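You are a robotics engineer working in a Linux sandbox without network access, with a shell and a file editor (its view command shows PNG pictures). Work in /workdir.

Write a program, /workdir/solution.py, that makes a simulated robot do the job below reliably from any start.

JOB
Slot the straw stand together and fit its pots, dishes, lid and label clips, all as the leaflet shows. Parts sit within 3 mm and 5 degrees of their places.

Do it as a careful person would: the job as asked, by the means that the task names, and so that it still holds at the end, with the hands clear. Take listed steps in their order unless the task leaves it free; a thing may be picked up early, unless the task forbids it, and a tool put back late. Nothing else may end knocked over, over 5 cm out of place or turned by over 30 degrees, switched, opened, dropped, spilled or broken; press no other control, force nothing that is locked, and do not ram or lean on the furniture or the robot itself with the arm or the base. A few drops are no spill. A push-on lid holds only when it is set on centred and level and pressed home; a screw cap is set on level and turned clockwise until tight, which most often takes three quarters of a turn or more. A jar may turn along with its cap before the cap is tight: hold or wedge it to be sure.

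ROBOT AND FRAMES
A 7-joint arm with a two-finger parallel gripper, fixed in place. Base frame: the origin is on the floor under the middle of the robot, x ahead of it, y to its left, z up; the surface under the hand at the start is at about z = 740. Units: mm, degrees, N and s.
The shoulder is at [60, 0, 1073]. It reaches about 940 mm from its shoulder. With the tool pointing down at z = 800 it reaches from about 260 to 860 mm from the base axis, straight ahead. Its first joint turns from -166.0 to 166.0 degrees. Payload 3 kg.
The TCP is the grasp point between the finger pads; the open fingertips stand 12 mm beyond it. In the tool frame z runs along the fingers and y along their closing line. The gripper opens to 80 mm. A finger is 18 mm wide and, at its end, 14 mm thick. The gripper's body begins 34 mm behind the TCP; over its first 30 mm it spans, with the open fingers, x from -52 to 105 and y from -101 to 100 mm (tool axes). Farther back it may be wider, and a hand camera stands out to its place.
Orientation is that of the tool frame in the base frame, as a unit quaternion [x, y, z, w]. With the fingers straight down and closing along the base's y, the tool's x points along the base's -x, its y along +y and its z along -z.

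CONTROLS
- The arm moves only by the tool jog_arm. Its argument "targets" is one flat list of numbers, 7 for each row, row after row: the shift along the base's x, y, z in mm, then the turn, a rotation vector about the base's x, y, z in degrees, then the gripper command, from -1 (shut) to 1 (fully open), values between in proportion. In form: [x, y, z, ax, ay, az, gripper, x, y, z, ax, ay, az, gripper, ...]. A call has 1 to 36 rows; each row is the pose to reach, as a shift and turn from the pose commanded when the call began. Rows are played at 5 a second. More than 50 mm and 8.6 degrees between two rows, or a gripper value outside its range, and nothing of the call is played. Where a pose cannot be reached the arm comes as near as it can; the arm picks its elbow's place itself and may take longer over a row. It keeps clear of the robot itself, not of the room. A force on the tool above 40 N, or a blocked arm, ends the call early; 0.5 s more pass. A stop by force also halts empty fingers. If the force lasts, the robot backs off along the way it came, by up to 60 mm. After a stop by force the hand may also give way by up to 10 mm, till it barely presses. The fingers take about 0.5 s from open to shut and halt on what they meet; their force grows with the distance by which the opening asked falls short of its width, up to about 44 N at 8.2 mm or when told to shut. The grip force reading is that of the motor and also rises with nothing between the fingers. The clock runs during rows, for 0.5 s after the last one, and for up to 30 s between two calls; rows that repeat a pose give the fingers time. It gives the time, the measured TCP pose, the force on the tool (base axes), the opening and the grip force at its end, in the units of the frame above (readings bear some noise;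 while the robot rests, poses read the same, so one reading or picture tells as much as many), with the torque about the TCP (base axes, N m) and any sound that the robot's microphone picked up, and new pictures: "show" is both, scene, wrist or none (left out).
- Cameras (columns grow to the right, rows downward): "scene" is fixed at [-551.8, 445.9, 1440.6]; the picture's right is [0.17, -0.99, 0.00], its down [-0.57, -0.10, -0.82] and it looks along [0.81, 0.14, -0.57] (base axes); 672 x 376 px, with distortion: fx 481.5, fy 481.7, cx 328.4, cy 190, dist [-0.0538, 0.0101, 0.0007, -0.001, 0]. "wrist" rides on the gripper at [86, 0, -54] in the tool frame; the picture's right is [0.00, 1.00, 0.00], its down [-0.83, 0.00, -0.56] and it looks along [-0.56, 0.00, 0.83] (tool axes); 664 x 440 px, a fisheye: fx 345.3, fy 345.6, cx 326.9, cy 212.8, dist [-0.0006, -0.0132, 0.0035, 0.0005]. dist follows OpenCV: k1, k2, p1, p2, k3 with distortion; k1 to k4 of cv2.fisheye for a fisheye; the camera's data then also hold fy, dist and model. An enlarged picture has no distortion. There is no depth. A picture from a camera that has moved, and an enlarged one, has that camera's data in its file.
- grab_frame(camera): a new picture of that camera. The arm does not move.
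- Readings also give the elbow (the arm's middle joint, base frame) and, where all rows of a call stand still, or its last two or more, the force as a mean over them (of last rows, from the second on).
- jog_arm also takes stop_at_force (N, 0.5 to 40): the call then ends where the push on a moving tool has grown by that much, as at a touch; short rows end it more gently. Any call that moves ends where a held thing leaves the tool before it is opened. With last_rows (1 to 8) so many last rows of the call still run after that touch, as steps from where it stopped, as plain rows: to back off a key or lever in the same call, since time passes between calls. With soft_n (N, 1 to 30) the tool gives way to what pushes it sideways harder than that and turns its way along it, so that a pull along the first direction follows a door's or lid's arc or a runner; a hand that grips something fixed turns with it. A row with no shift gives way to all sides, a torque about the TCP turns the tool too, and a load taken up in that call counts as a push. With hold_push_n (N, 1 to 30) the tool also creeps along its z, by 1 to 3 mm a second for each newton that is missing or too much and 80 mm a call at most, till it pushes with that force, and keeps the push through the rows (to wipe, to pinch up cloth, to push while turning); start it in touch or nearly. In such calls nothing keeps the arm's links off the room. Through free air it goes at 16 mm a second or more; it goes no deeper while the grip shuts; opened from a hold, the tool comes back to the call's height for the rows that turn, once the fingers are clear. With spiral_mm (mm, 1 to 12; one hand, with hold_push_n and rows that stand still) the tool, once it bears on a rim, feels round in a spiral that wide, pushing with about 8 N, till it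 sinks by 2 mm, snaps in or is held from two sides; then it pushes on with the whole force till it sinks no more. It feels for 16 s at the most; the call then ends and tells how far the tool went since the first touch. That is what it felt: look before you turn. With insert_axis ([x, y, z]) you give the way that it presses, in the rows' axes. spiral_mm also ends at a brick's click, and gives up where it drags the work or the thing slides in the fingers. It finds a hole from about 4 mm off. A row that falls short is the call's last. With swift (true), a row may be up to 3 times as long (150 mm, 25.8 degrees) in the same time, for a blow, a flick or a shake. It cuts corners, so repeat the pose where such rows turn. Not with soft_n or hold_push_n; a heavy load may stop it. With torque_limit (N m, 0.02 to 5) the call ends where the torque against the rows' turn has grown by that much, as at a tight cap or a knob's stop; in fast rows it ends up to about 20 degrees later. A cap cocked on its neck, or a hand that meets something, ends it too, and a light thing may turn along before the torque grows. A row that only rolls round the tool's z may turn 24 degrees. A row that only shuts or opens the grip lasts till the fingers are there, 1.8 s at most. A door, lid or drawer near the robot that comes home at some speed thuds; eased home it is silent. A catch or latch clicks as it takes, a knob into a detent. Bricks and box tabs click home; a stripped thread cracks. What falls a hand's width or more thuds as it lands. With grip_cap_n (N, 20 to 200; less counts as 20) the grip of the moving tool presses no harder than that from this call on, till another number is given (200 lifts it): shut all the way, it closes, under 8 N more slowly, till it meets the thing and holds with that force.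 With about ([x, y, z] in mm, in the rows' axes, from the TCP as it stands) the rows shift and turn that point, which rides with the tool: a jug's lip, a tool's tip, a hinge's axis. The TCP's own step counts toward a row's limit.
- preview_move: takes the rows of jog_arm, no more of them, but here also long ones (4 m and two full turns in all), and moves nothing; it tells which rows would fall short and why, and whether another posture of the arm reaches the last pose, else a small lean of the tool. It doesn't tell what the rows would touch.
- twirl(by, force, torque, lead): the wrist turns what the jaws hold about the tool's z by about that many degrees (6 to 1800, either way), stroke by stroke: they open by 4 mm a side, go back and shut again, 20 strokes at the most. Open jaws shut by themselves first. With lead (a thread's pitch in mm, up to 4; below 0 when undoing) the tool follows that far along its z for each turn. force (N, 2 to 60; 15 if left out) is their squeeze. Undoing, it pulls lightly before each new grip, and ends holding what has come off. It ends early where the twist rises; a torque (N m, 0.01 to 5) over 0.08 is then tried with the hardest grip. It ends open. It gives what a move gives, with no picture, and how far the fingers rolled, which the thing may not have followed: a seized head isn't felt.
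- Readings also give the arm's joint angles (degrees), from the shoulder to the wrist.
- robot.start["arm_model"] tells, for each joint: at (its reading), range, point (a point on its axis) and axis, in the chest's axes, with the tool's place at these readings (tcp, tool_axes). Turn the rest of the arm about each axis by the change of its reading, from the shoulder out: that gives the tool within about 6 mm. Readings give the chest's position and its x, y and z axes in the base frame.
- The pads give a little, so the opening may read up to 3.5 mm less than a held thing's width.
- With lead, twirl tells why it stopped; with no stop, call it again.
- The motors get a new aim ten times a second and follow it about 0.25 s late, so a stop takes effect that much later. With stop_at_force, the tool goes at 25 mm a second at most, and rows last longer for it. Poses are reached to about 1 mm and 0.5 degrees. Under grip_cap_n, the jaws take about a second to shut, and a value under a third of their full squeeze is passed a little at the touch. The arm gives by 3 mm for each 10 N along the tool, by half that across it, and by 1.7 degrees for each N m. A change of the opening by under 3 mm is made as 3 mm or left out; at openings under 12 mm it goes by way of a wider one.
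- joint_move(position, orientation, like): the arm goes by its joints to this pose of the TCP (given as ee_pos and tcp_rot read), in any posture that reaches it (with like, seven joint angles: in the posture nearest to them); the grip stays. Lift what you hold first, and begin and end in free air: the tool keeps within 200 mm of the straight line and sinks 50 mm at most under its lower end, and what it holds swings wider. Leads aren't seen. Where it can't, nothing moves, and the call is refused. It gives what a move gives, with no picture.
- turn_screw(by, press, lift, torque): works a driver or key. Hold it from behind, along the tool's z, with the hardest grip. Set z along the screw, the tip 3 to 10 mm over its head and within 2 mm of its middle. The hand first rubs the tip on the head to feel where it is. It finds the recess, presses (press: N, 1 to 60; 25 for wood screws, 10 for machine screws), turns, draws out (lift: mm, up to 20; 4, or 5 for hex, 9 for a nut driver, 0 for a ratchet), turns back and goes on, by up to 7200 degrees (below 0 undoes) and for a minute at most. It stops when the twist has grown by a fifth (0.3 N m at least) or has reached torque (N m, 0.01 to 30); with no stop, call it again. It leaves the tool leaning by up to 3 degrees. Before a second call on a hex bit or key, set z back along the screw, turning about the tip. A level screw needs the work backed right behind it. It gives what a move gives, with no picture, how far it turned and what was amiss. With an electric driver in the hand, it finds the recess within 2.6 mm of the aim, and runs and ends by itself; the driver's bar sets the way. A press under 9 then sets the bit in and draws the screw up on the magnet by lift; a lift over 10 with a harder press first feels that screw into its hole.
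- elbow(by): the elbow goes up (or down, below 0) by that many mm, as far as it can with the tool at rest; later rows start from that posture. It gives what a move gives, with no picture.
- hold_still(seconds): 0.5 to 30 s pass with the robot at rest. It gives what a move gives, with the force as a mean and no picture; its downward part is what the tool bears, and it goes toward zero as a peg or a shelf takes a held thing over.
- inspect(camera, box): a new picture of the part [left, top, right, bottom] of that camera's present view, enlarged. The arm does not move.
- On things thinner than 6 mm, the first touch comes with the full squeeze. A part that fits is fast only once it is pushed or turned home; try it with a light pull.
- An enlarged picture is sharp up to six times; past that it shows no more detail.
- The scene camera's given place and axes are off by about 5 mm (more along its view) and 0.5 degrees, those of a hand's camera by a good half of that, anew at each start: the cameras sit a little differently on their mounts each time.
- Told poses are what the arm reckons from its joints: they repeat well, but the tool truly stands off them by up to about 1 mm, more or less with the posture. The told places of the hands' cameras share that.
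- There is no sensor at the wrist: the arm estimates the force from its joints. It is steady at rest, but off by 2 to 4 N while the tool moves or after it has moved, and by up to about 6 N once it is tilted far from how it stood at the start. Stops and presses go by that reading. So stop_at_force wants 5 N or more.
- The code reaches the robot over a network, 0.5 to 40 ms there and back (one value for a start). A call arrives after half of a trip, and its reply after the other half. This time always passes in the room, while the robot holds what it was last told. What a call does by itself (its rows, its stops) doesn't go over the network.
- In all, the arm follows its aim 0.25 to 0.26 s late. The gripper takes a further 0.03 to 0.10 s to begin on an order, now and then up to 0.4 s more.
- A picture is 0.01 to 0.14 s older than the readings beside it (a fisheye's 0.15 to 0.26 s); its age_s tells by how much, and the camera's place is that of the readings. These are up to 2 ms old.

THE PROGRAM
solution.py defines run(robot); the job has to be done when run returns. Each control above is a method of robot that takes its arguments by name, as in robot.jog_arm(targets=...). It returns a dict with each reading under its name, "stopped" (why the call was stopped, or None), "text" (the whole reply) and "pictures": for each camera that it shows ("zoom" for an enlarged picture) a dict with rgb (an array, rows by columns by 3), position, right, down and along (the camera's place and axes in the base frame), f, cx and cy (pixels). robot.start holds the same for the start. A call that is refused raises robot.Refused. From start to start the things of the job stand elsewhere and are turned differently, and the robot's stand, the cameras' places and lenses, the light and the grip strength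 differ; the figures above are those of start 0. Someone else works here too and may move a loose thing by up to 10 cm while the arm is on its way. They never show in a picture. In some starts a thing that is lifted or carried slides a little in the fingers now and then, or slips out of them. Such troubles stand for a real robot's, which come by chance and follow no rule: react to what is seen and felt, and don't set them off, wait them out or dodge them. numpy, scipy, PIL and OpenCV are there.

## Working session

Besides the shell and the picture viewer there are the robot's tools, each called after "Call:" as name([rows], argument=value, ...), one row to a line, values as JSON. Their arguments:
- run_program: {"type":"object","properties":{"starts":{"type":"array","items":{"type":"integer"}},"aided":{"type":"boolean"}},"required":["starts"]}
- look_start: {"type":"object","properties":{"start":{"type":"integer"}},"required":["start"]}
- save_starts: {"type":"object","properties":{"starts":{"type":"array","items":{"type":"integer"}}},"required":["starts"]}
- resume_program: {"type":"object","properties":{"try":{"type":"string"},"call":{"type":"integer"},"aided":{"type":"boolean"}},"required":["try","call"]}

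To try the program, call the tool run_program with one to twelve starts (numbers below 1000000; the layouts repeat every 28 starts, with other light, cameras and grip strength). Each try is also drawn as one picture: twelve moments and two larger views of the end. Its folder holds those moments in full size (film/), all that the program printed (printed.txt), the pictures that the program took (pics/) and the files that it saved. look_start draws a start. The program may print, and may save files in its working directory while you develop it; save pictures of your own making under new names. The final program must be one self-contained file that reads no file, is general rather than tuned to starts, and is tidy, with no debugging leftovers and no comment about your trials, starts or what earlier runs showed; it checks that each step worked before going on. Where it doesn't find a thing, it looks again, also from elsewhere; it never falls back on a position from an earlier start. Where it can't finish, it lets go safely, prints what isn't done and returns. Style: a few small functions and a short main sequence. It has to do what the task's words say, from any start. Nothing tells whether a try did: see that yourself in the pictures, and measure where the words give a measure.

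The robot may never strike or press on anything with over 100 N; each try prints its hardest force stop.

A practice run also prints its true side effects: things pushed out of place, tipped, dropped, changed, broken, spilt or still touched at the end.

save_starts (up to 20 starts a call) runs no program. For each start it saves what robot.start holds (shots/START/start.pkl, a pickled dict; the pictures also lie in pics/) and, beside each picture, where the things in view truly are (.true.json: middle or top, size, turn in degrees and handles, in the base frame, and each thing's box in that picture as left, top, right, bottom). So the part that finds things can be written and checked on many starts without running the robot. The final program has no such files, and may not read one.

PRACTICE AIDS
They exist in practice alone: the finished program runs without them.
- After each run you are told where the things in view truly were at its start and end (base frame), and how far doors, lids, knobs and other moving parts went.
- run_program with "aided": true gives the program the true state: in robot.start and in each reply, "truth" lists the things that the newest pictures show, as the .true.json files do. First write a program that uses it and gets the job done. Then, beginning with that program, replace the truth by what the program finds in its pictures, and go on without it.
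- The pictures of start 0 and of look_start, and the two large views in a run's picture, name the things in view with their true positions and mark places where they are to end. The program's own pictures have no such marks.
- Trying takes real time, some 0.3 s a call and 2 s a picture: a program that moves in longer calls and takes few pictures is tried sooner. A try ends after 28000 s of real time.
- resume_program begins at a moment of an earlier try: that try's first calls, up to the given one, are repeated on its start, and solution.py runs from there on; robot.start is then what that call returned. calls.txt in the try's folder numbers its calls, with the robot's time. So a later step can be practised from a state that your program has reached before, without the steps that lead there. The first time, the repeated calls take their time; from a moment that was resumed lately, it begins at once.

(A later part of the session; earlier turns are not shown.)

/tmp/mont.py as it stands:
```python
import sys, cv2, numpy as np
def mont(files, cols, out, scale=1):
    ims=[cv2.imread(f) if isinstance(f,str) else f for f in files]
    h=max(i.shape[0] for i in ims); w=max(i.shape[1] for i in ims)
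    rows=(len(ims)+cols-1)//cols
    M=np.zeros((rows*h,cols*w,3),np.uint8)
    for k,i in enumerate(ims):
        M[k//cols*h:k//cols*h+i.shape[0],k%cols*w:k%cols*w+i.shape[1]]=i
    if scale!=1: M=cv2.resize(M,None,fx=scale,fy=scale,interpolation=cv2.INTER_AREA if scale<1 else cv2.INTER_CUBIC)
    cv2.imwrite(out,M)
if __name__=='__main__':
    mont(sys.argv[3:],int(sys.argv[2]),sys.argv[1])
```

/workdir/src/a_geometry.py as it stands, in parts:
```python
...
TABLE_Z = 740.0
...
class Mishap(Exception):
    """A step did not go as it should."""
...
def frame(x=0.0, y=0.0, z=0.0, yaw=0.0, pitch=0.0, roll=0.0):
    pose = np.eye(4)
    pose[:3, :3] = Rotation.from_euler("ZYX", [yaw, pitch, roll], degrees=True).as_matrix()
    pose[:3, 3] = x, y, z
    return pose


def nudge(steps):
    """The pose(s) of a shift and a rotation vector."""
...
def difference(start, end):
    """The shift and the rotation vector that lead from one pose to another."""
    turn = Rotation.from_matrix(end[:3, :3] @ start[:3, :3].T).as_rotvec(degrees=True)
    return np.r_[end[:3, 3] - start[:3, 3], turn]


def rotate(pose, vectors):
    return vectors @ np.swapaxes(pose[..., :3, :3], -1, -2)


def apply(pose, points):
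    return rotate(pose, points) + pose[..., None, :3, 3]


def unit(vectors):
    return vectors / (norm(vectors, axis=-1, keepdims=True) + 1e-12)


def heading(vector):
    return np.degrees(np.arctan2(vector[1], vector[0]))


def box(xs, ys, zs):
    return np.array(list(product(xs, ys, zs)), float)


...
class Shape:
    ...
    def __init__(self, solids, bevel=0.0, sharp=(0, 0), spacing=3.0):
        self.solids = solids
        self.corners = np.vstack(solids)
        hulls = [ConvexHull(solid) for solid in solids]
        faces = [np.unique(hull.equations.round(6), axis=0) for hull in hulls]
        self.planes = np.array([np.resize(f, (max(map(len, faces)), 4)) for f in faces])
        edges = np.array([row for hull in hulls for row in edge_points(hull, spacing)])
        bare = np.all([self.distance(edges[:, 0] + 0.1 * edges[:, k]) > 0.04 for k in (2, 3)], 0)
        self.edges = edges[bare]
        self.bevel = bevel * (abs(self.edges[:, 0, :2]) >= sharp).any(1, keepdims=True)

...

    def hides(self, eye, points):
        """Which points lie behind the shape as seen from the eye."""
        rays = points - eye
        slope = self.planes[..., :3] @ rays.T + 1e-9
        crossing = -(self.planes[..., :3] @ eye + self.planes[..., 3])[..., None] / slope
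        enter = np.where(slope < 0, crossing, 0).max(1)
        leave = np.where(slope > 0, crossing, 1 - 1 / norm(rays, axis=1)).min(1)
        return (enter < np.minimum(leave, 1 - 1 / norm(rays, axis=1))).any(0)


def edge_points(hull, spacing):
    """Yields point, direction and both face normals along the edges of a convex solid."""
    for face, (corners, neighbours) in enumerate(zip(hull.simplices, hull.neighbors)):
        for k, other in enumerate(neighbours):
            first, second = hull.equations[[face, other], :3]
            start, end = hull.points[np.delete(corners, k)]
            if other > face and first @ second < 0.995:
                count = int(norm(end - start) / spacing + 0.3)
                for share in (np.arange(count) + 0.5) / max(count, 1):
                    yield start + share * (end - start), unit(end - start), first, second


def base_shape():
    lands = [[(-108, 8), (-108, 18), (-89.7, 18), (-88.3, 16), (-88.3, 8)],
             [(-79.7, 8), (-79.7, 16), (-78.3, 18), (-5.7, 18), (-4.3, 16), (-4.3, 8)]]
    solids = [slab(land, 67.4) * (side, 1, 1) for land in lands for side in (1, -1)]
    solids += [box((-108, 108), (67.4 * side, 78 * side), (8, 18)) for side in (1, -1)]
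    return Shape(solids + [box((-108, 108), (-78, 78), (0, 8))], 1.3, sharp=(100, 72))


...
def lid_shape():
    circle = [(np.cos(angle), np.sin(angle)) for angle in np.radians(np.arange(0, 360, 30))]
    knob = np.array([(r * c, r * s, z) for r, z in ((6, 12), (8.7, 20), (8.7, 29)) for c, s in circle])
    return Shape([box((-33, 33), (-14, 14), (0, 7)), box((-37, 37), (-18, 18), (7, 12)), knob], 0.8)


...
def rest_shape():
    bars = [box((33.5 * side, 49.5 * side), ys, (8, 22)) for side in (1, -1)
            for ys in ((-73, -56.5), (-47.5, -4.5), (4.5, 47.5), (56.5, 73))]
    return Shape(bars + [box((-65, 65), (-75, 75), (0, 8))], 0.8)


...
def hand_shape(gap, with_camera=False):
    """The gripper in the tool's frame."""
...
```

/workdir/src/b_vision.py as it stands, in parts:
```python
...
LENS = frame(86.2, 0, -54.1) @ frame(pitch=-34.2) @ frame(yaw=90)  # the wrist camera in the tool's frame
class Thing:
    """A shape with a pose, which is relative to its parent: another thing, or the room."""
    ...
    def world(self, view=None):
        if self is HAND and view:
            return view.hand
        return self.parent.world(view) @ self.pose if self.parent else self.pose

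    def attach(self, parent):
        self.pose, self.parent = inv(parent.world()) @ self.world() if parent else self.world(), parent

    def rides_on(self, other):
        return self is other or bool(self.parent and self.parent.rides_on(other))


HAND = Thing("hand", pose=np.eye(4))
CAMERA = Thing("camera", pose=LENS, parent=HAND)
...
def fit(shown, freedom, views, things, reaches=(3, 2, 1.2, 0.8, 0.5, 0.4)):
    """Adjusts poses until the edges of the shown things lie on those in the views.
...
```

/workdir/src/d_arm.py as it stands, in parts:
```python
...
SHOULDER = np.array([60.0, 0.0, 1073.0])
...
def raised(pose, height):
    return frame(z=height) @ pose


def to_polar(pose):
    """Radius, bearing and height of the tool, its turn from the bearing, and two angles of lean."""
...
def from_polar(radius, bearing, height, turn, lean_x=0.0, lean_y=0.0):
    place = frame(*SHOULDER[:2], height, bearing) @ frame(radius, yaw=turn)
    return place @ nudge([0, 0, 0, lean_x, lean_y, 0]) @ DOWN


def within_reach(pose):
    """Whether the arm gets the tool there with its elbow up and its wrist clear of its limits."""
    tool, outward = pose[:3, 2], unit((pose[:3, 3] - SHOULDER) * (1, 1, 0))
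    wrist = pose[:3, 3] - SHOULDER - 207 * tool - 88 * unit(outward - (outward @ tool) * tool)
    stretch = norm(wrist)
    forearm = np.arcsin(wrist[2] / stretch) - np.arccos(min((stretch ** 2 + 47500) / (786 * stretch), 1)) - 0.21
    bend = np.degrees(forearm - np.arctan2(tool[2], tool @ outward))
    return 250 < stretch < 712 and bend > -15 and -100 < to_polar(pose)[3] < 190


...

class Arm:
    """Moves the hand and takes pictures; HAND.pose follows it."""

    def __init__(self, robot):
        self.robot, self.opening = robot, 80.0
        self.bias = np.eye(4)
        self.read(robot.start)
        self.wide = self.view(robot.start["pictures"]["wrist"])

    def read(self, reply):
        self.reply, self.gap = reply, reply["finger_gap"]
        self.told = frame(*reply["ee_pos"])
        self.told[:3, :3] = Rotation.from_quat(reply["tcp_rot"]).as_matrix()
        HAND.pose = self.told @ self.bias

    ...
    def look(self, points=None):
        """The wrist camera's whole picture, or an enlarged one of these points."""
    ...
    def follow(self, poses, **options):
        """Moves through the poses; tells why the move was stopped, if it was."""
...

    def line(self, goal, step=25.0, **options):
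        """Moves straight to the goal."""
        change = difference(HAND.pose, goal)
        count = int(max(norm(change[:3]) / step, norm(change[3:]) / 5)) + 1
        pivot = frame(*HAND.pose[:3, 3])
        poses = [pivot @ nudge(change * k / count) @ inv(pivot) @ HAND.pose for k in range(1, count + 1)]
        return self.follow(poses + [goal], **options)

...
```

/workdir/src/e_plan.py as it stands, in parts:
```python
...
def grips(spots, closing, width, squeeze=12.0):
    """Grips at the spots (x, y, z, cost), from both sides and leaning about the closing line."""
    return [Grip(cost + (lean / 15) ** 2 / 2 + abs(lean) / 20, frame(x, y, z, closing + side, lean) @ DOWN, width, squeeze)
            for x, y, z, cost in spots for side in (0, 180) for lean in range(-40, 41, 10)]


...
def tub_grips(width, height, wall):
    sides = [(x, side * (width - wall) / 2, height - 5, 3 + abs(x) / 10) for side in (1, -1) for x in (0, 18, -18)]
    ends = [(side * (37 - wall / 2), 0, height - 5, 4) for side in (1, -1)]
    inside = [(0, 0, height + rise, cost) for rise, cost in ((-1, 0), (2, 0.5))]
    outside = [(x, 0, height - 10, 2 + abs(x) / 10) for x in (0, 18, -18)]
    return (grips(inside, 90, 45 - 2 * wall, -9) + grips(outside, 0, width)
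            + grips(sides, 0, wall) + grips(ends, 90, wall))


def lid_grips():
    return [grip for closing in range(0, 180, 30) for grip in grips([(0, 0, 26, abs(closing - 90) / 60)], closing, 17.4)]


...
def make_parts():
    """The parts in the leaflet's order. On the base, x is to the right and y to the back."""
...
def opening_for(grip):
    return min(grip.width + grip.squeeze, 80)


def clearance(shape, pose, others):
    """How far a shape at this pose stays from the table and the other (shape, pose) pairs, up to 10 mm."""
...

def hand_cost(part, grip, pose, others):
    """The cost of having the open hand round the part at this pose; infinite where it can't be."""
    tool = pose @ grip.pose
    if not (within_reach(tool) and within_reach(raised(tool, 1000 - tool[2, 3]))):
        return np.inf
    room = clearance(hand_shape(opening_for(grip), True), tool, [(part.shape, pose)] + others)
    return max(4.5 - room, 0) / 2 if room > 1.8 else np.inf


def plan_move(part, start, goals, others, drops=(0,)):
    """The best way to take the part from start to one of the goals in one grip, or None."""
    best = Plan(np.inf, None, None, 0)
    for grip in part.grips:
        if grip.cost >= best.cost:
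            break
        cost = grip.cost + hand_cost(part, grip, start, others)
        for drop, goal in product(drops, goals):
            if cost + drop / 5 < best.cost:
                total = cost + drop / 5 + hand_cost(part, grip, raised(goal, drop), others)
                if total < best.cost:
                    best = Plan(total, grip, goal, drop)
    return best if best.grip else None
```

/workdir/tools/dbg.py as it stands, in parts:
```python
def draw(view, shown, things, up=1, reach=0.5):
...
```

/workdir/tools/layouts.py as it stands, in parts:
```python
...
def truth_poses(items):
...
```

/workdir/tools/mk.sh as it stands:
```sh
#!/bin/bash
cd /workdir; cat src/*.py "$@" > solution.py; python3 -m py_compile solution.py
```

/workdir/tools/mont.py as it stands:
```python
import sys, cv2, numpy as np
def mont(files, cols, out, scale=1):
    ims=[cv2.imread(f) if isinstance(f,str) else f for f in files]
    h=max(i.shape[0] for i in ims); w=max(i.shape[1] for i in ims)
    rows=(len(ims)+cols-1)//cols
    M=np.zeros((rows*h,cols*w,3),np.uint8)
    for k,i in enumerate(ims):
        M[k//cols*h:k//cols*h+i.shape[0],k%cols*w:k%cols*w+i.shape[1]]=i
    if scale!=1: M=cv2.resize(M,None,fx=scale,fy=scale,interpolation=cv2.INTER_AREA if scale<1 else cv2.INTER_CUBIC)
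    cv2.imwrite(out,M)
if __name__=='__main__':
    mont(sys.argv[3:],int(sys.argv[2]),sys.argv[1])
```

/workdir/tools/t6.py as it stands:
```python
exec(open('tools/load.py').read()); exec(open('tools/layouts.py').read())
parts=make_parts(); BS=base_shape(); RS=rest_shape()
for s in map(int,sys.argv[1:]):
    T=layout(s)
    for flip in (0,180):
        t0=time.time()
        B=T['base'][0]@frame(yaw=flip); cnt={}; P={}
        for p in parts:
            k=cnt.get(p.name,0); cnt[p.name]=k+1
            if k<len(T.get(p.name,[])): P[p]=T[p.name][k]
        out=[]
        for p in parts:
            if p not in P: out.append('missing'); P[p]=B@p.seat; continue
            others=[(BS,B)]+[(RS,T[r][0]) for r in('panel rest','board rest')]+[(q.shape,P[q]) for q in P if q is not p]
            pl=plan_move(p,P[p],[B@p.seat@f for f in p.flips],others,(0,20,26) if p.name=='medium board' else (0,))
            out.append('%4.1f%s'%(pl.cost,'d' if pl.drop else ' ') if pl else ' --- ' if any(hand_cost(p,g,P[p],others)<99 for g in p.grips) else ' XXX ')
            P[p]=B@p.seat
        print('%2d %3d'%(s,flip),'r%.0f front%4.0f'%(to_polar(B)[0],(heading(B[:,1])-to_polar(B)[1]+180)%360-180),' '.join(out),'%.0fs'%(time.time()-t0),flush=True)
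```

View /workdir/pics/m1.png

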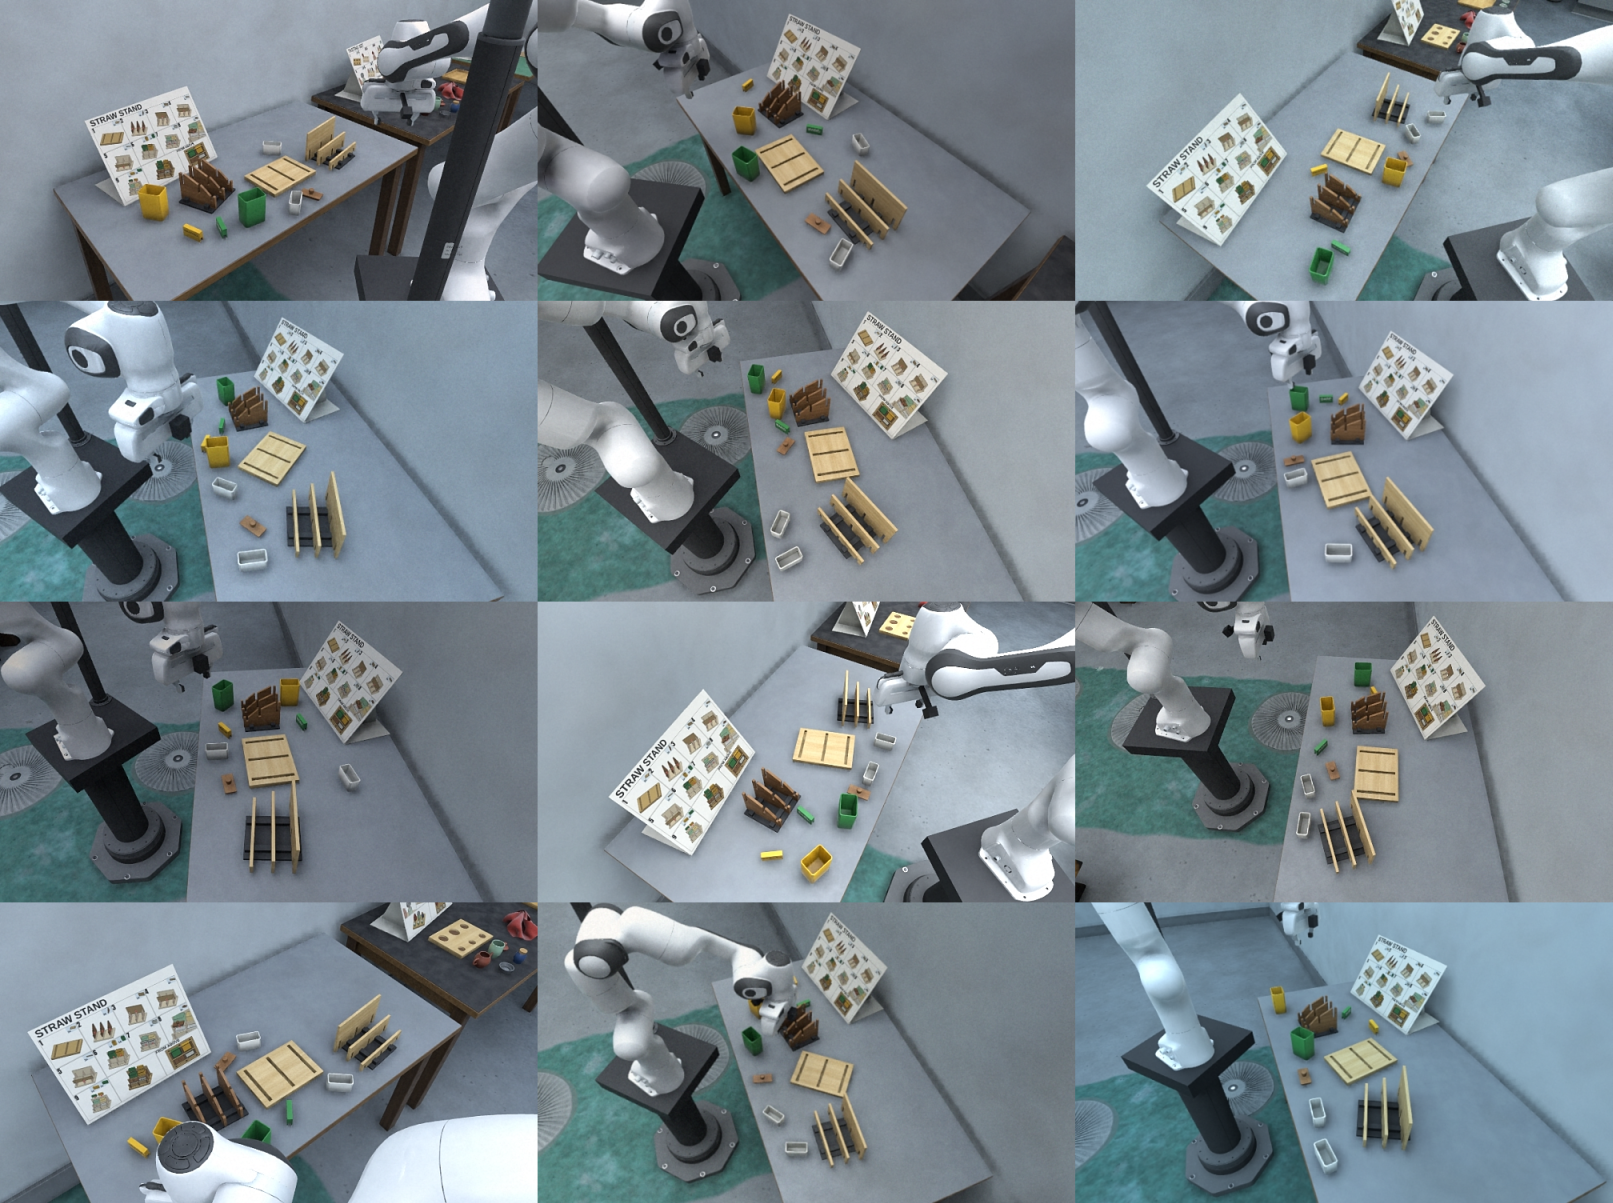

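```bash
cd /workdir && python3 - <<'EOF'
s=open('src/d_arm.py').read()
a=s.index('def within_reach'); b=s.index('class Arm')
s=s[:a]+'''def wrist_of(pose):
    """Where the wrist is, seen from the shoulder; the arm stretches to 719 mm."""
    tool, outward = pose[:3, 2], unit((pose[:3, 3] - SHOULDER) * (1, 1, 0))
    return pose[:3, 3] - SHOULDER - 207 * tool - 88 * unit(outward - (outward @ tool) * tool)


def within_reach(pose):
    """Whether the arm gets the tool there with its elbow up and its wrist clear of its limits."""
    wrist, tool, outward = wrist_of(pose), pose[:3, 2], unit((pose[:3, 3] - SHOULDER) * (1, 1, 0))
    stretch = norm(wrist)
    forearm = np.arcsin(wrist[2] / stretch) - np.arccos(min((stretch ** 2 + 47500) / (786 * stretch), 1)) - 0.21
    bend = np.degrees(forearm - np.arctan2(tool[2], tool @ outward))
    return 250 < stretch < 717 and bend > -15 and -100 < to_polar(pose)[3] < 190


def drawn_in(pose):
    """The pose, brought as much nearer as the arm's length asks."""
    excess = max(norm(wrist_of(pose)) - 717, 0)
    return frame(*-excess * unit((pose[:3, 3] - SHOULDER) * (1, 1, 0))) @ pose


def leg(start, end):
    """Poses on a way round the arm's base from one polar place to another, with a halt at the end."""
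    change = end - start
    length = norm([change[0], change[2], np.radians(change[1]) * max(start[0], end[0])])
    turn = abs(change[1] + change[3]) + norm(change[4:])
    count = int(max(length / 40, turn / 7.5)) + 1
    return [drawn_in(from_polar(*(start + change * min(k / count, 1)))) for k in range(1, count + 2)]


def straight(start, goal, step):
    """Poses on the straight way from start to goal, with a halt at the end."""
    change, pivot = difference(start, goal), frame(*start[:3, 3])
    count = int(max(norm(change[:3]) / step, norm(change[3:]) / 5)) + 1
    return [pivot @ nudge(change * min(k / count, 1)) @ inv(pivot) @ start for k in range(1, count + 2)]


'''+s[b:]
a=s.index('    def line(')
s=s[:a]+'''    def move(self, poses, **options):
        """Moves through the poses, where nothing should be in the way."""
        stopped = self.follow(poses, **options)
        if stopped:
            raise Mishap(stopped)

    def line(self, goal, step=25.0, **options):
        self.move(straight(HAND.pose, goal, step), **options)

    def travel(self, goal, floor):
        """Goes up till the tool is at floor or higher, across, and down to the goal."""
        stops = [to_polar(HAND.pose), to_polar(goal)]
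        stops[1:1] = [np.r_[stop[:2], max(stop[2], floor), stop[3:]] for stop in stops]
        if abs(stops[0][1] - stops[-1][1]) > 12 or abs(stops[0][3] - stops[-1][3]) > 25:
            stops[2:2] = [np.r_[np.clip(stop[0], 480, 640), stop[1:4], np.clip(stop[4:], -20, 20)] for stop in stops[1:3]]
        self.move([pose for start, end in zip(stops, stops[1:]) if norm(end - start) > 0.5 for pose in leg(start, end)])

    def grip(self, opening):
        """Drives the fingers to this opening, on the spot."""
        self.opening = float(np.clip(opening, 0, 80))
        self.follow([HAND.pose] * 3)
'''
open('src/d_arm.py','w').write(s)

s=open('src/a_geometry.py').read()
a=s.index('    def hides('); b=s.index('def edge_points')
s=s[:a]+'''    def hides(self, eye, points):
        """Which points lie behind the shape as seen from the eye."""
        hidden = norm(np.cross(unit(points - eye), self.middle - eye), axis=1) < self.radius
        rays = points[hidden] - eye
        slope = self.planes[..., :3] @ rays.T + 1e-9
        crossing = -(self.planes[..., :3] @ eye + self.planes[..., 3])[..., None] / slope
        enter = np.where(slope < 0, crossing, 0).max(1)
        leave = np.where(slope > 0, crossing, 1).min(1)
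        hidden[hidden] = (enter < np.minimum(leave, 1 - 1 / norm(rays, axis=1))).any(0)
        return hidden


'''+s[b:]
s=s.replace('''        hulls = [ConvexHull''','''        self.middle = (self.corners.min(0) + self.corners.max(0)) / 2
        self.radius = norm(self.corners - self.middle, axis=1).max()
        hulls = [ConvexHull''')
s=s.replace("((6, 12), (8.7, 20), (8.7, 29))","((6, 11), (8.7, 20), (8.7, 29))").replace("(-14, 14), (0, 7)), box((-37, 37), (-18, 18), (7, 12))","(-14, 14), (0, 6)), box((-37, 37), (-18, 18), (6, 11))")
open('src/a_geometry.py','w').write(s)

s=open('src/e_plan.py').read()
s=s.replace("for lean in range(-40, 41, 10)]","for lean in range(-50, 51, 10)]")
s=s.replace('''    ends = [(side * (37 - wall / 2), 0, height - 5, 4) for side in (1, -1)]''','''    ends = [(side * (37 - wall / 2), y, height + rise, cost) for side in (1, -1)
            for y, rise, cost in ((0, -5, 4), (3, 2, 6), (-3, 2, 6))]''')
s=s.replace('''    return [grip for closing in range(0, 180, 30) for grip in grips([(0, 0, 26, abs(closing - 90) / 60)], closing, 17.4)]''',
'''    return [grip for closing in range(0, 180, 30)
            for grip in grips([(0, 0, z, abs(closing - 90) / 60 + z / 2 - 13) for z in (26, 28)], closing, 17.4)]''')
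s=s.replace('''    if not (within_reach(tool) and within_reach(raised(tool, 1000 - tool[2, 3]))):
        return np.inf
    room = clearance(hand_shape(opening_for(grip), True), tool, [(part.shape, pose)] + others)
    return max(4.5 - room, 0) / 2 if room > 1.8 else np.inf''','''    if not (within_reach(tool) and within_reach(raised(tool, rise))):
        return np.inf
    room = clearance(hand_shape(opening_for(grip), True), tool, [(part.shape, pose)] + others)
    if grip.squeeze < 0:
        room = min(room, clearance(hand_shape(grip.width + 2), tool, others) + 1)
    return max(4.5 - room, 0) / 2 + max(norm(wrist_of(tool)) - 700, 0) / 5 if room > 1.8 else np.inf''')
s=s.replace("def hand_cost(part, grip, pose, others):","def hand_cost(part, grip, pose, others, rise=25):")
s=s.replace("hand_cost(part, grip, raised(goal, drop), others)","hand_cost(part, grip, raised(goal, drop), others, part.entry + 8)")
open('src/e_plan.py','w').write(s)
EOF
cat > src/f_work.py <<'EOF'


# ---------------------------------------------------------------- the work

ON_TABLE = (np.eye(4), (5, 5, 0.2, 0.1, 0.1, 5))
IN_SEAT = (np.eye(4), (1, 1, 2, 0.7, 0.7, 0.7))


def outline(*things):
    return np.vstack([apply(thing.world(), thing.shape.corners) for thing in things])


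class Bench:
    """The arm and what is known of the things on the table."""

    def __init__(self, robot):
        self.arm, self.parts, self.things = Arm(robot), make_parts(), []
        self.base = Thing("base", base_shape(), "wood")

    def stand(self):
        return [thing for thing in self.things if thing.rides_on(self.base)]

    def others(self, part):
        return [(thing.shape, thing.world()) for thing in self.things if thing is not part]

    def floor(self, goal):
        """The tool's height from which on the hand and its load pass over everything."""
        held = [thing for thing in self.things if thing.parent is HAND]
        top = outline(*(thing for thing in self.things if thing not in held and thing.name != "leaflet"))[:, 2].max()
        load = np.vstack([hand_shape(80, True).corners] + [apply(thing.pose, thing.shape.corners) for thing in held])
        return top + 25 - min(rotate(pose, load)[:, 2].min() for pose in (HAND.pose, goal))

    def travel(self, goal):
        self.arm.travel(goal, self.floor(goal))

    def calibrate(self):
        """Finds how the camera sits on the hand, from pictures of the base from all sides."""
        radius, bearing = to_polar(self.base.world())[:2]
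        views = []
        for height, turn in ((1000, 180), (900, 180), (900, 90), (900, 0), (900, -90)):
            self.travel(from_polar(min(radius, 760), bearing, height, turn))
            views.append(self.arm.look(outline(self.base)))
        freedom = {self.base: ON_TABLE, CAMERA: (np.eye(4), (3, 3, 3, 0.4, 0.4, 0.4))}
        share = fit([self.base], freedom, views, self.things, (6, 5, 4, 3, 2, 1.2, 0.8, 0.5, 0.4, 0.4))
        note("calibrated", share, difference(LENS, CAMERA.pose), views[2], [self.base], self)  #DBG

    def locate(self, part, grip):
        """Looks at a part from behind the grip and measures where it stands."""
        tool = part.world() @ grip.pose
        self.arm.opening = 80
        self.travel(tool @ frame(z=(max(self.floor(tool), tool[2, 3] + 60) - tool[2, 3]) / tool[2, 2]))
        view = self.arm.look(outline(part))
        before = part.world()  #DBG
        share = fit([part], {part: ON_TABLE}, [view], self.things)
        note("located", share, difference(before, part.world()), view, [part], self)  #DBG

    def pick(self, part, grip):
        """Grips the part and lifts it off."""
        arm, tool = self.arm, part.world() @ grip.pose
        arm.opening = opening_for(grip)
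        self.travel(raised(tool, 35))
        arm.line(tool, 8, stop_at_force=10)
        arm.grip(grip.width - grip.squeeze)
        state("gripped", arm)  #DBG
        if abs(arm.gap - grip.width) > 4.5:
            raise Mishap("the fingers missed it")
        part.attach(HAND)
        arm.line(raised(HAND.pose, 25), 8)

    def sight(self, part):
        """Measures, in one picture, how the part sits in the hand and where the stand is."""
        view = self.arm.look(outline(part, self.base))
        before = part.pose, self.base.pose  #DBG
        freedom = {part: (inv(part.pose), (3, 0.4, 3, 1, 3, 0.7)), self.base: ON_TABLE}
        share = fit([part], {part: freedom[part]}, [view], self.things)
        seen = fit(self.stand(), {self.base: ON_TABLE}, [view], self.things)
        note("sighted", [share, seen], np.r_[difference(before[0], part.pose), difference(before[1], self.base.pose)[[0, 1, 5]]], view, [part] + self.stand(), self)  #DBG

    def insert(self, part, seat, drop):
        """Lines the part up over its seat, lowers it in and lets go."""
        def tool_at(height):
            return raised(self.base.world() @ seat, height) @ inv(part.pose)

        arm, hover = self.arm, part.entry + 6
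        self.travel(raised(tool_at(0), max(self.floor(tool_at(0)) - tool_at(0)[2, 3], hover)))
        self.sight(part)
        for _ in range(3):
            arm.line(tool_at(hover))
            self.sight(part)
            if norm(difference(HAND.pose, tool_at(hover))) < 1.5:
                break
        end = tool_at(drop or -4)
        arm.follow([tool_at(hover)] * 2 + straight(tool_at(hover), end, 8), stop_at_force=12)
        state("lowered %s" % difference(tool_at(0), HAND.pose).round(2), arm)  #DBG
        if part.press:
            arm.follow(straight(HAND.pose, tool_at(-part.press / 2), 8), stop_at_force=part.press)
            state("pressed %s" % difference(tool_at(0), HAND.pose).round(2), arm)  #DBG

    def check(self, part, seat):
        view = self.arm.look(outline(part, self.base))
        seen = fit([t for t in self.stand() if t is not part], {self.base: ON_TABLE}, [view], self.things)
        share = fit([part], {part: IN_SEAT}, [view], self.things)
        note("checked", [share, seen], difference(seat, part.pose), view, self.stand(), self)  #DBG

    def install(self, part):
        def plan():
            goals = [self.base.world() @ part.seat @ flip for flip in part.flips]
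            return plan_move(part, part.world(), goals, self.others(part), (0, 20, 26) if part.name == "medium board" else (0,))
        way = plan()
        if not way:
            raise Mishap("no way to hold it")
        self.locate(part, way.grip)
        way = plan() or way
        print("==", part.name, way.cost, way.grip.width, to_polar(way.grip.pose)[5], way.grip.pose[:3, 3], way.drop, to_polar(part.world() @ way.grip.pose).round(), to_polar(way.goal @ way.grip.pose).round())  #DBG
        seat = inv(self.base.world()) @ way.goal
        self.pick(part, way.grip)
        self.insert(part, seat, way.drop)
        self.arm.grip(opening_for(way.grip))
        part.pose, part.parent = seat, self.base
        self.arm.line(raised(HAND.pose, 30), 10)
        self.arm.opening = 80
        self.arm.line(drawn_in(raised(HAND.pose, 40)))
        self.check(part, seat)
EOF
cat > tools/dev.py <<'EOF'


# ---- development aids
import pickle, time
np.set_printoptions(precision=2, suppress=True, linewidth=200)
COUNT = [0]
def note(tag, share, change, view, shown, bench):
    COUNT[0] += 1
    print('  %3d %s share %s change %s t=%.0f' % (COUNT[0], tag, np.round(share, 2), np.round(change, 2), bench.arm.reply['time_s']), flush=True)
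    cv2.imwrite('d%03d_%s.jpg' % (COUNT[0], tag.split()[0]), draw(view, shown, bench.things))
def state(tag, arm):
    r = arm.reply
    print('      ', tag, 'F', r['contact_force'], 'gap', r['finger_gap'], 'j', np.round(r['joint angles']).astype(int).tolist(), (r['stopped'] or '')[:60], [l for l in r['text'].split('\n') if 'sound' in l or 'heard' in l or 'micro' in l], flush=True)
EOF
cat > tools/x3.py <<'EOF'
def run(robot):
    bench = Bench(robot); arm = bench.arm
    sc = robot.start['pictures']['scene']; o, a = np.array(sc['position']), np.array(sc['along'])
    mid = heading(o + a * (TABLE_Z - o[2]) / a[2] - SHOULDER)
    items = list(robot.start['truth']); pics = []
    for d in range(-48, 49, 16):
        arm.travel(from_polar(620, mid + d + 5, 1100, 90, 0, 24), 1050)
        r = robot.grab_frame(camera='wrist'); items += r['truth']; pics.append(r['pictures']['wrist'])
    pickle.dump({'pics': pics, 'truth': items}, open('survey.pkl', 'wb'))
    T = truth_poses(items)
    bench.base.pose = T['base'][0] @ frame(yaw=FLIP)
    for p in bench.parts: p.pose = T[p.name].pop(0)
    bench.things = [bench.base] + bench.parts + [Thing(n, rest_shape(), 'black', T[n][0]) for n in ('panel rest', 'board rest')]
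    bench.calibrate()
    for p in bench.parts:
        try: bench.install(p)
        except Mishap as e:
            print('MISHAP', p.name, e)
            if p.parent is HAND: return
FLIP = 0
EOF
tools/mk.sh tools/dbg.py tools/dev.py tools/layouts.py tools/x3.py; python3 tools/t6.py 4 7 10
```

```text
 4   0 r656 front -46  0.0   0.0   0.0   3.2   7.5d  4.3   0.3   0.3   4.5   4.5   1.0   0.0   0.0  2s
 4 180 r656 front 134  0.0   0.0   0.0   3.2   7.5d  4.3   0.3   1.4   4.5   4.5   1.0   0.0   0.0  2s
 7   0 r639 front-164  0.0   0.0   0.0   0.0   7.4d  4.3   0.3   0.3   4.7   XXX   2.6   0.0   0.0  2s
 7 180 r639 front  16  0.0   0.0   0.0   0.0   7.4d  4.3   0.3   0.3   4.5   XXX   1.0   0.0   0.0  2s
10   0 r672 front  12  0.0   0.0   0.0   0.0   7.5d  4.4   0.3   0.3   4.5   ---   ---   0.0   0.0  3s
10 180 r672 front-168  0.0   0.8   0.0   0.0   7.5d  4.3   0.3   0.3   4.5   4.5   ---   0.0   0.0  2s
```

Call:
run_program(starts=[3], aided=true)

```text
start 3: the program ran to its end; ended at 415 s after 242 calls; force stops 0; side effects: none; picture: runs/010_start3/film.png
truly, at the start (base frame, mm): stand base middle [577.0, 435.0, 749.0], turned 52.0 degrees; cross panel middle [305.0, 586.0, 798.0], turned -38.0 degrees; low slotted board middle [750.0, 162.0, 766.0], turned -33.0 degrees; cross panel middle [346.0, 554.0, 798.0], turned -38.0 degrees; medium slotted board middle [778.0, 205.0, 781.0], turned -33.0 degrees; cross panel middle [388.0, 522.0, 798.0], turned -38.0 degrees; tall slotted board middle [806.0, 249.0, 808.0], turned -33.0 degrees; green straw pot middle [140.0, 639.0, 790.0], turned -29.0 degrees; sugar dish middle [674.0, 38.0, 763.0], turned -103.0 degrees; green label clip middle [196.0, 571.0, 757.0],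 turned 48.0 degrees; yellow straw pot middle [414.0, 327.0, 790.0], turned 59.0 degrees; sugar dish middle [601.0, 177.0, 763.0], turned -176.0 degrees; yellow label clip middle [506.0, 586.0, 757.0], turned -80.0 degrees; dish lid middle [495.0, 245.0, 754.0], turned 6.0 degrees; board rest middle [778.0, 205.0, 751.0], turned -33.0 degrees
truly, at the end (base frame, mm): stand base middle [577.0, 435.0, 749.0], turned 52.0 degrees; cross panel middle [577.0, 434.0, 799.0], turned 52.0 degrees; low slotted board middle [619.0, 400.0, 790.0], turned 51.0 degrees; cross panel middle [525.0, 369.0, 803.0], turned 52.0 degrees; medium slotted board middle [583.0, 429.0, 804.0], turned 52.0 degrees; cross panel middle [629.0, 500.0, 803.0], turned 52.0 degrees; tall slotted board middle [703.0, 344.0, 744.0], turned 51.0 degrees; green straw pot middle [532.0, 417.0, 808.0], turned -128.0 degrees; sugar dish middle [575.0, 383.0, 781.0], turned 50.0 degrees; green label clip middle [510.0, 437.0, 861.0], turned 52.0 degrees; yellow straw pot middle [584.0, 482.0, 808.0], turned 52.0 degrees; sugar dish middle [628.0, 447.0, 781.0], turned -129.0 degrees; yellow label clip middle [493.0, 547.0, 747.0], turned 68.0 degrees; dish lid middle [575.0, 382.0, 811.0], turned 51.0 degrees; panel rest middle [345.0, 555.0, 751.0], turned 53.0 degrees; leaflet middle [511.0, 899.0, 873.0], turned -37.0 degrees
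1.29 -0.03 -0.    0.   -0.32] t=342
== lid 1.0 17.4 0.0 [ 0.  0. 28.] 0 [498.  29. 768.  66.   0.   0.] [641.  36. 827. 105.   0.   0.]
       gripped F [0.1, -1.1, 1.8] gap 16.7 j [19, 27, 8, 136, -11, 18, -58]  []
   48 sighted share [0.75 0.5 ] change [ 0.34  0.52 -1.07 -0.46  1.28 -0.47  0.43 -0.1  -0.  ] t=352
   49 sighted share [0.7  0.54] change [-0.63  0.04  0.31  0.   -1.38 -0.02 -0.74 -0.26  0.01] t=354
   50 sighted share [0.72 0.52] change [-0.1  -0.03  0.06  0.15 -0.1  -0.13  0.2   0.33  0.01] t=355
       lowered [ 1.71 -1.2   4.37  0.43  0.16  0.14] F [1.8, -1.9, 1.5] gap 16.7 j [19, 36, 18, 106, -16, 40, -95] stopped in row 8: the force on the tool changed by as much a []
       pressed [ 0.93  0.18 -1.55 -0.16 -0.48  0.14] F [-0.1, -4.9, 14.6] gap 16.9 j [20, 37, 17, 106, -17, 39, -94]  []
   51 checked share [0.9  0.53] change [-0.64  0.26 -1.38  0.08 -0.15  0.24] t=364
   52 located share 1.0 change [ 0.23 -1.38  0.01 -0.01  0.    0.11] t=368
== green clip 0.0 14.6 0.0 [ 0.  0. 28.] 0 [586.  77. 768. -28.  -0.   0.] [623.  44. 894.   8.  -0.  -0.]
       gripped F [1.3, -0.5, 2.6] gap 14.4 j [63, 36, 12, 117, -16, 28, 40]  []
   53 sighted share [0.87 0.61] change [ 0.5  -0.04 -0.91  0.51  0.61 -0.04  1.51  1.24 -0.12] t=378
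   54 sighted share [0.92 0.58] change [ 0.22  0.04 -0.09 -0.01  0.06 -0.05 -0.62  0.34  0.1 ] t=380
       lowered [ 0.36 -0.4  -3.82  0.02  0.27  0.35] F [0.8, -0.5, 2.2] gap 14.4 j [36, 26, 8, 111, -5, 42, -5]  []
       pressed [ 0.79  0.5  -6.61  0.07 -0.6  -0.27] F [-2.1, -2.7, 16.2] gap 14.4 j [37, 26, 8, 111, -6, 41, -4]  []
   55 checked share [0.38 0.52] change [ 0.11  1.53 -0.23 -0.39  0.08  0.27] t=388
   56 located share 1.0 change [ 1.   -2.04 -0.   -0.   -0.   -0.22] t=391
== yellow clip 0.7222222222222222 14.6 9.999999999999998 [ 0.  0. 28.] 0 [735.  53. 768.  47.  -0.  10.] [708.  45. 894. 187.   1.  10.]
       gripped F [0.8, -2.0, 1.9] gap 14.6 j [46, 62, 12, 65, -20, 62, -36]  []
   57 sighted share [0.94 0.61] change [ 0.59  0.03 -1.23  0.38  1.33  0.1  -1.16 -1.25 -0.18] t=406
   58 sighted share [0.79 0.56] change [ 0.27  0.01 -0.18  0.14  0.24 -0.11  0.36 -0.64  0.3 ] t=407
       lowered [-0.06 -0.12 -3.63  0.15  0.33  0.02] F [1.7, -1.8, 0.6] gap 14.6 j [19, 41, 31, 96, -28, 43, -171]  []
       pressed [-0.13  0.28 -6.75  0.34 -0.61  0.13] F [-0.7, -2.9, 14.2] gap 14.6 j [19, 41, 30, 96, -29, 42, -170]  []
   59 checked share [0.53 0.57] change [ 0.05  0.95 -0.27 -0.47  0.02  0.19] t=415
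```

```bash
cd /workdir && head -62 runs/010_start3/printed.txt | cut -c1-190
```

```text
    1 calibrated share 0.91 change [ 4.93  2.05 -9.01  0.35 -0.15 -0.16] t=42
    2 located share 0.99 change [ 0.94 -1.4   0.03 -0.11 -0.12  0.45] t=48
== panel 0.0 8 0.0 [18.  0. 73.] 0 [652.  67. 821. -14.  -0.   0.] [671.  41. 821. 100.   0.   0.]
       gripped F [2.2, -0.5, 1.1] gap 8.0 j [49, 39, 20, 103, -20, 41, 26]  []
    3 sighted share [1.   0.96] change [ 0.05 -0.09 -0.05  0.82  0.13  0.12  0.52  0.18  0.6 ] t=60
    4 sighted share [0.95 0.97] change [ 0.65  0.3   0.57 -0.11  0.82 -0.   -0.92 -0.73 -0.64] t=62
       lowered [ 0.06  0.89 -0.68 -0.44 -0.26 -0.17] F [2.1, -1.1, 0.2] gap 8.0 j [17, 45, 27, 96, -26, 46, -85] stopped in row 6: the force on the tool changed by as much a []
    5 checked share [0.98 0.98] change [-0.15 -0.3   0.18  0.14 -0.18 -0.15] t=68
    6 located share 0.99 change [ 0.57 -1.46  0.04 -0.01 -0.    0.66] t=73
== panel 0.0 8 0.0 [18.  0. 73.] 0 [640.  62. 821. -10.  -0.   0.] [588.  40. 821. 102.  -0.   0.]
       gripped F [1.0, -2.0, 3.2] gap 7.8 j [46, 37, 18, 106, -17, 39, 20]  []
    7 sighted share [1.   0.95] change [-0.08  0.37 -0.02  0.59  0.19  0.33  1.01 -0.25 -0.12] t=84
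    8 sighted share [0.98 0.93] change [ 0.16  0.25  0.2  -0.11  0.15  0.08 -1.34  0.64  0.09] t=86
    9 sighted share [0.98 0.94] change [ 0.65 -0.07  0.35  0.04  0.7  -0.14  0.38  0.24  0.01] t=87
       lowered [ 1.65 -0.97  6.72 -0.2   0.08  0.13] F [0.7, -0.3, 0.9] gap 8.0 j [15, 31, 24, 117, -20, 36, -90] stopped in row 6: the force on the tool changed by as much a []
   10 checked share [0.82 0.94] change [-0.34 -0.75 -0.73  0.34 -0.14 -0.01] t=93
   11 located share 0.99 change [-0.61 -0.78  0.03 -0.01 -0.    0.89] t=97
== panel 0.0 8 0.0 [18.  0. 73.] 0 [633.  58. 821.  -5.  -0.   0.] [754.  43. 821.  99.  -0.   0.]
       gripped F [1.2, -0.6, 1.6] gap 8.0 j [44, 36, 14, 108, -14, 38, 14]  []
   12 sighted share [0.99 0.78] change [-0.17  0.67 -0.22  0.59  0.2   0.53  0.5  -0.64  0.  ] t=108
   13 sighted share [0.99 0.77] change [ 0.2   0.07  0.52  0.03  0.37  0.01 -1.2  -0.07  0.06] t=110
       lowered [ 0.83  0.1   8.58  0.35  0.31 -0.06] F [1.0, -0.7, 0.6] gap 8.0 j [28, 57, 22, 69, -21, 58, -90] stopped in row 6: the force on the tool changed by as much a []
   14 checked share [0.85 0.78] change [ 0.01 -0.85 -0.57  0.35 -0.3  -0.05] t=116
   15 located share 0.99 change [ 0.43 -1.05 -0.01  0.    0.    0.45] t=125
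== tall board 0.0 8 0.0 [  0.   0. 112.] 0 [787.  18. 860. -51.   0.   0.] [665.  45. 869.   7.  -0.   0.]
       gripped F [1.0, -1.2, 0.8] gap 8.0 j [21, 61, -5, 55, 5, 65, 49]  []
   16 sighted share [0.9  0.84] change [ 7.35 -0.68 -0.7   0.81  3.98  0.42  0.35 -0.77 -0.  ] t=138
   17 sighted share [0.93 0.86] change [ 6.62 -0.   -0.85  0.01  3.45 -0.08 -0.17  0.34  0.02] t=139
   18 sighted share [0.91 0.74] change [ 2.16  0.   -0.09 -0.    1.11  0.03  0.51  0.81 -0.1 ] t=140
   19 sighted share [0.96 0.73] change [ 1.97  0.03 -0.02 -0.04  1.   -0.03 -0.15 -0.43 -0.01] t=141
       lowered [ 1.15  0.19 54.24  0.49 -0.29  0.25] F [1.5, -0.7, 1.4] gap 8.0 j [34, 26, 11, 109, -5, 35, -5] stopped in row 9: the force on the tool changed by as much a []
   20 checked share [0.13 0.76] change [-0.   -0.24 -0.    0.24 -0.   -0.53] t=148
   21 located share 0.99 change [ 3.5  -3.31 -0.01  0.    0.    0.78] t=154
== medium board 7.572151095243652 8 0.0 [ 0.  0. 66.] 26 [749.  16. 814. -48.   0.   0.] [676.  39. 824.  13.  -1.   0.]
       gripped F [2.5, 0.9, 2.4] gap 7.8 j [20, 55, -6, 72, 6, 53, 45]  []
   22 sighted share [0.98 0.59] change [-0.65  0.95  0.67 -0.02 -0.54 -0.09 -0.74  0.14 -0.04] t=167
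   23 sighted share [1.   0.67] change [-0.18  0.07 -0.02 -0.01 -0.15 -0.   -0.64 -0.07 -0.  ] t=169
       lowered [ 0.42  0.54 27.85 -0.12  0.21  0.05] F [2.6, 1.4, 2.8] gap 7.8 j [32, 38, 8, 96, -8, 47, -8]  []
   24 checked share [0.71 0.57] change [-0.81 -0.72  0.63  0.83 -0.4   0.06] t=175
   25 located share 1.0 change [ 0.25 -2.5   0.01 -0.01  0.    0.51] t=180
== low board 4.638164713596089 8 0.0 [-40.   0.  36.] 0 [681.  15. 784. -48.  -0.  -0.] [649.  35. 795.  17.  -1.   0.]
       gripped F [1.6, -0.9, -0.1] gap 7.2 j [21, 46, -6, 94, 7, 40, 44]  []
   26 sighted share [1.   0.43] change [ 0.37  0.49  0.17 -0.06  0.1  -0.02 -0.36 -0.1  -0.03] t=193
   27 sighted share [0.98 0.49] change [-0.28 -0.22  0.24  0.28 -0.18  0.05  0.05  0.94 -0.03] t=195
       lowered [ 0.26  0.07 14.84 -0.24  0.11  0.02] F [0.3, -0.7, 2.0] gap 7.2 j [29, 38, 6, 104, -8, 39, -12] stopped in row 6: the force on the tool changed by as much a []
   28 checked share [0.97 0.45] change [ 0.34 -3.52  2.4   0.53  0.22 -0.55] t=202
   29 located share 0.73 change [-0.05 -0.44 -0.03 -0.03  0.   -0.11] t=206
== green pot 0.41982289164082687 40.2 0.0 [ 0.  0. 99.] 0 [644.  83. 839. -22.  -0.   0.] [629.  41. 857. -79.  -0.  -1.]
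       gripped F [0.9, -0.6, 0.5] gap 41.2 j [65, 36, 19, 106, -17, 41, 32]  []
   30 sighted share [0.84 0.4 ] change [-0.58 -0.08  0.19  0.24  0.16  0.03 -0.14 -1.44  0.24] t=223
   31 sighted share [0.95 0.42] change [ 0.1   0.52 -0.   -0.06  0.02  0.11 -0.71  0.48 -0.11] t=224
       lowered [ 0.98  0.74 -0.09  0.33  0.09 -0.08] F [-1.1, -2.5, 7.7] gap 41.2 j [44, 30, -2, 110, 1, 40, 78]  []
   32 checked share [1.   0.39] change [-0.14  0.44 -0.   -0.32 -0.06  0.07] t=235
   33 located share 0.81 change [-0.56 -2.32  0.03  0.02  0.03  0.01] t=242
== yellow pot 2.6214394974368527 40.2 20.0 [  0.   0. 102.] 0 [480.  43. 842. 106.  -0.  20.] [712.  42. 860. 100.   0.  20.]
       gripped F [0.6, -0.2, 0.8] gap 41.2 j [30, 14, 14, 140, -49, 30, -62]  []
   34 sighted share [0.85 0.57] change [ 0.43  0.71  0.85 -0.08  0.81 -0.23  0.34 -0.96 -0.1 ] t=257
   35 sighted share [0.95 0.58] change [-0.07  0.33 -0.01  0.01 -0.03  0.02 -0.23 -0.12 -0.03] t=258
       lowered [-0.49  0.51 -0.34  0.03 -0.11 -0.04] F [-0.1, -0.8, 6.2] gap 41.2 j [37, 44, 11, 87, -34, 53, -75]  []
   36 checked share [0.9  0.49] change [ 0.05 -0.06 -1.02 -0.12  0.18 -0.18] t=269
   37 located share 0.96 change [-0.98 -1.47  0.03  0.   -0.    0.3 ] t=273
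== dish 4.734201270969624 39.6 20.0 [ 0.  0. 48.] 0 [614.   3. 788. 164.  -0.  20.] [641.  36. 807. -74.  -0.  20.]
```

View /workdir/runs/010_start3/film.png

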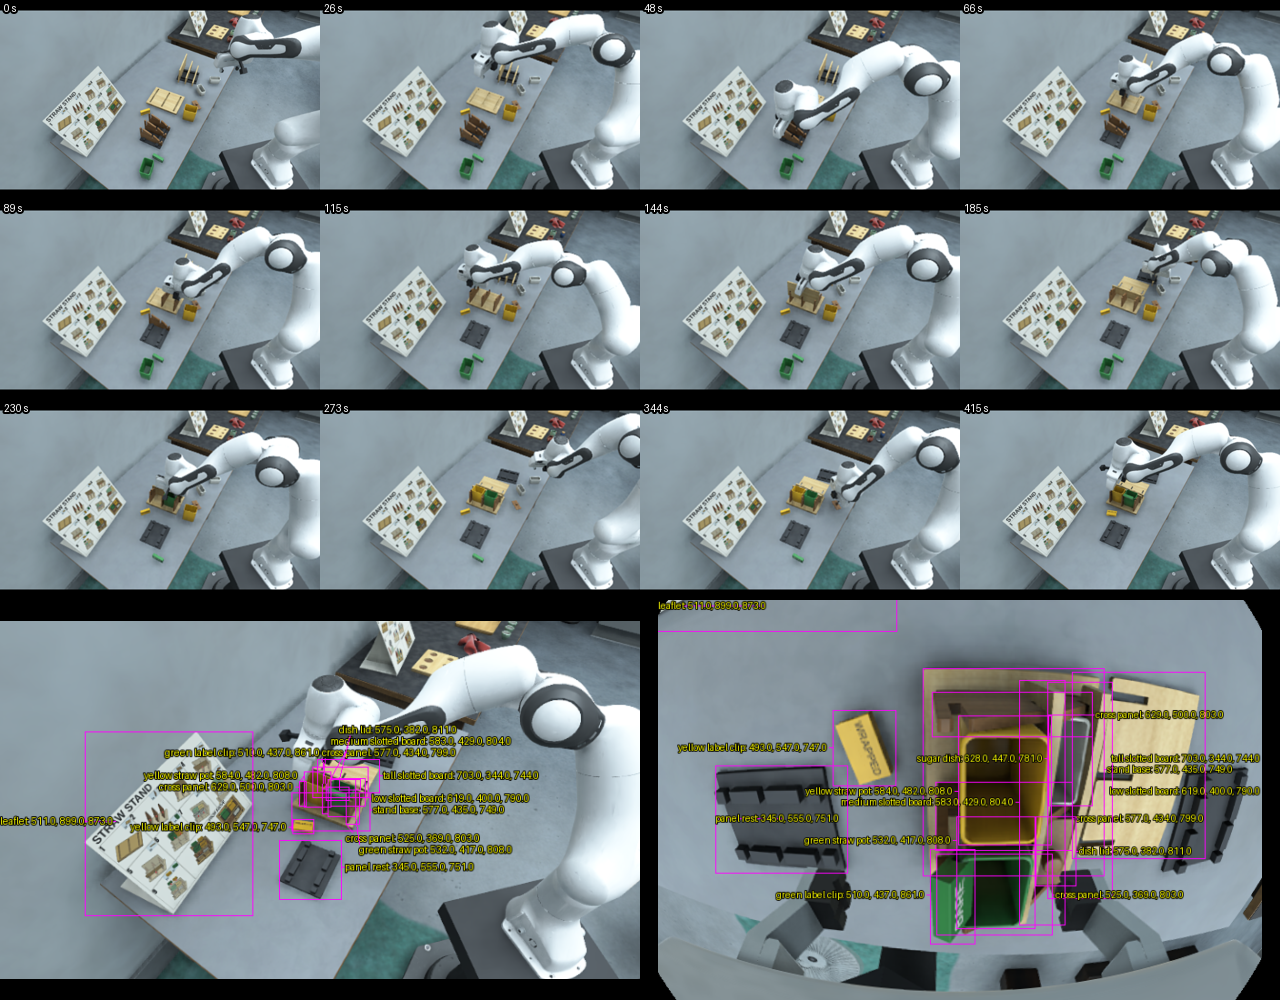

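```bash
cd /workdir && python3 tools/mont.py pics/m1.png 3 runs/010_start3/d003* runs/010_start3/d004* runs/010_start3/d009* runs/010_start3/d010* runs/010_start3/d016* runs/010_start3/d019*
```

```text
(no output)
```

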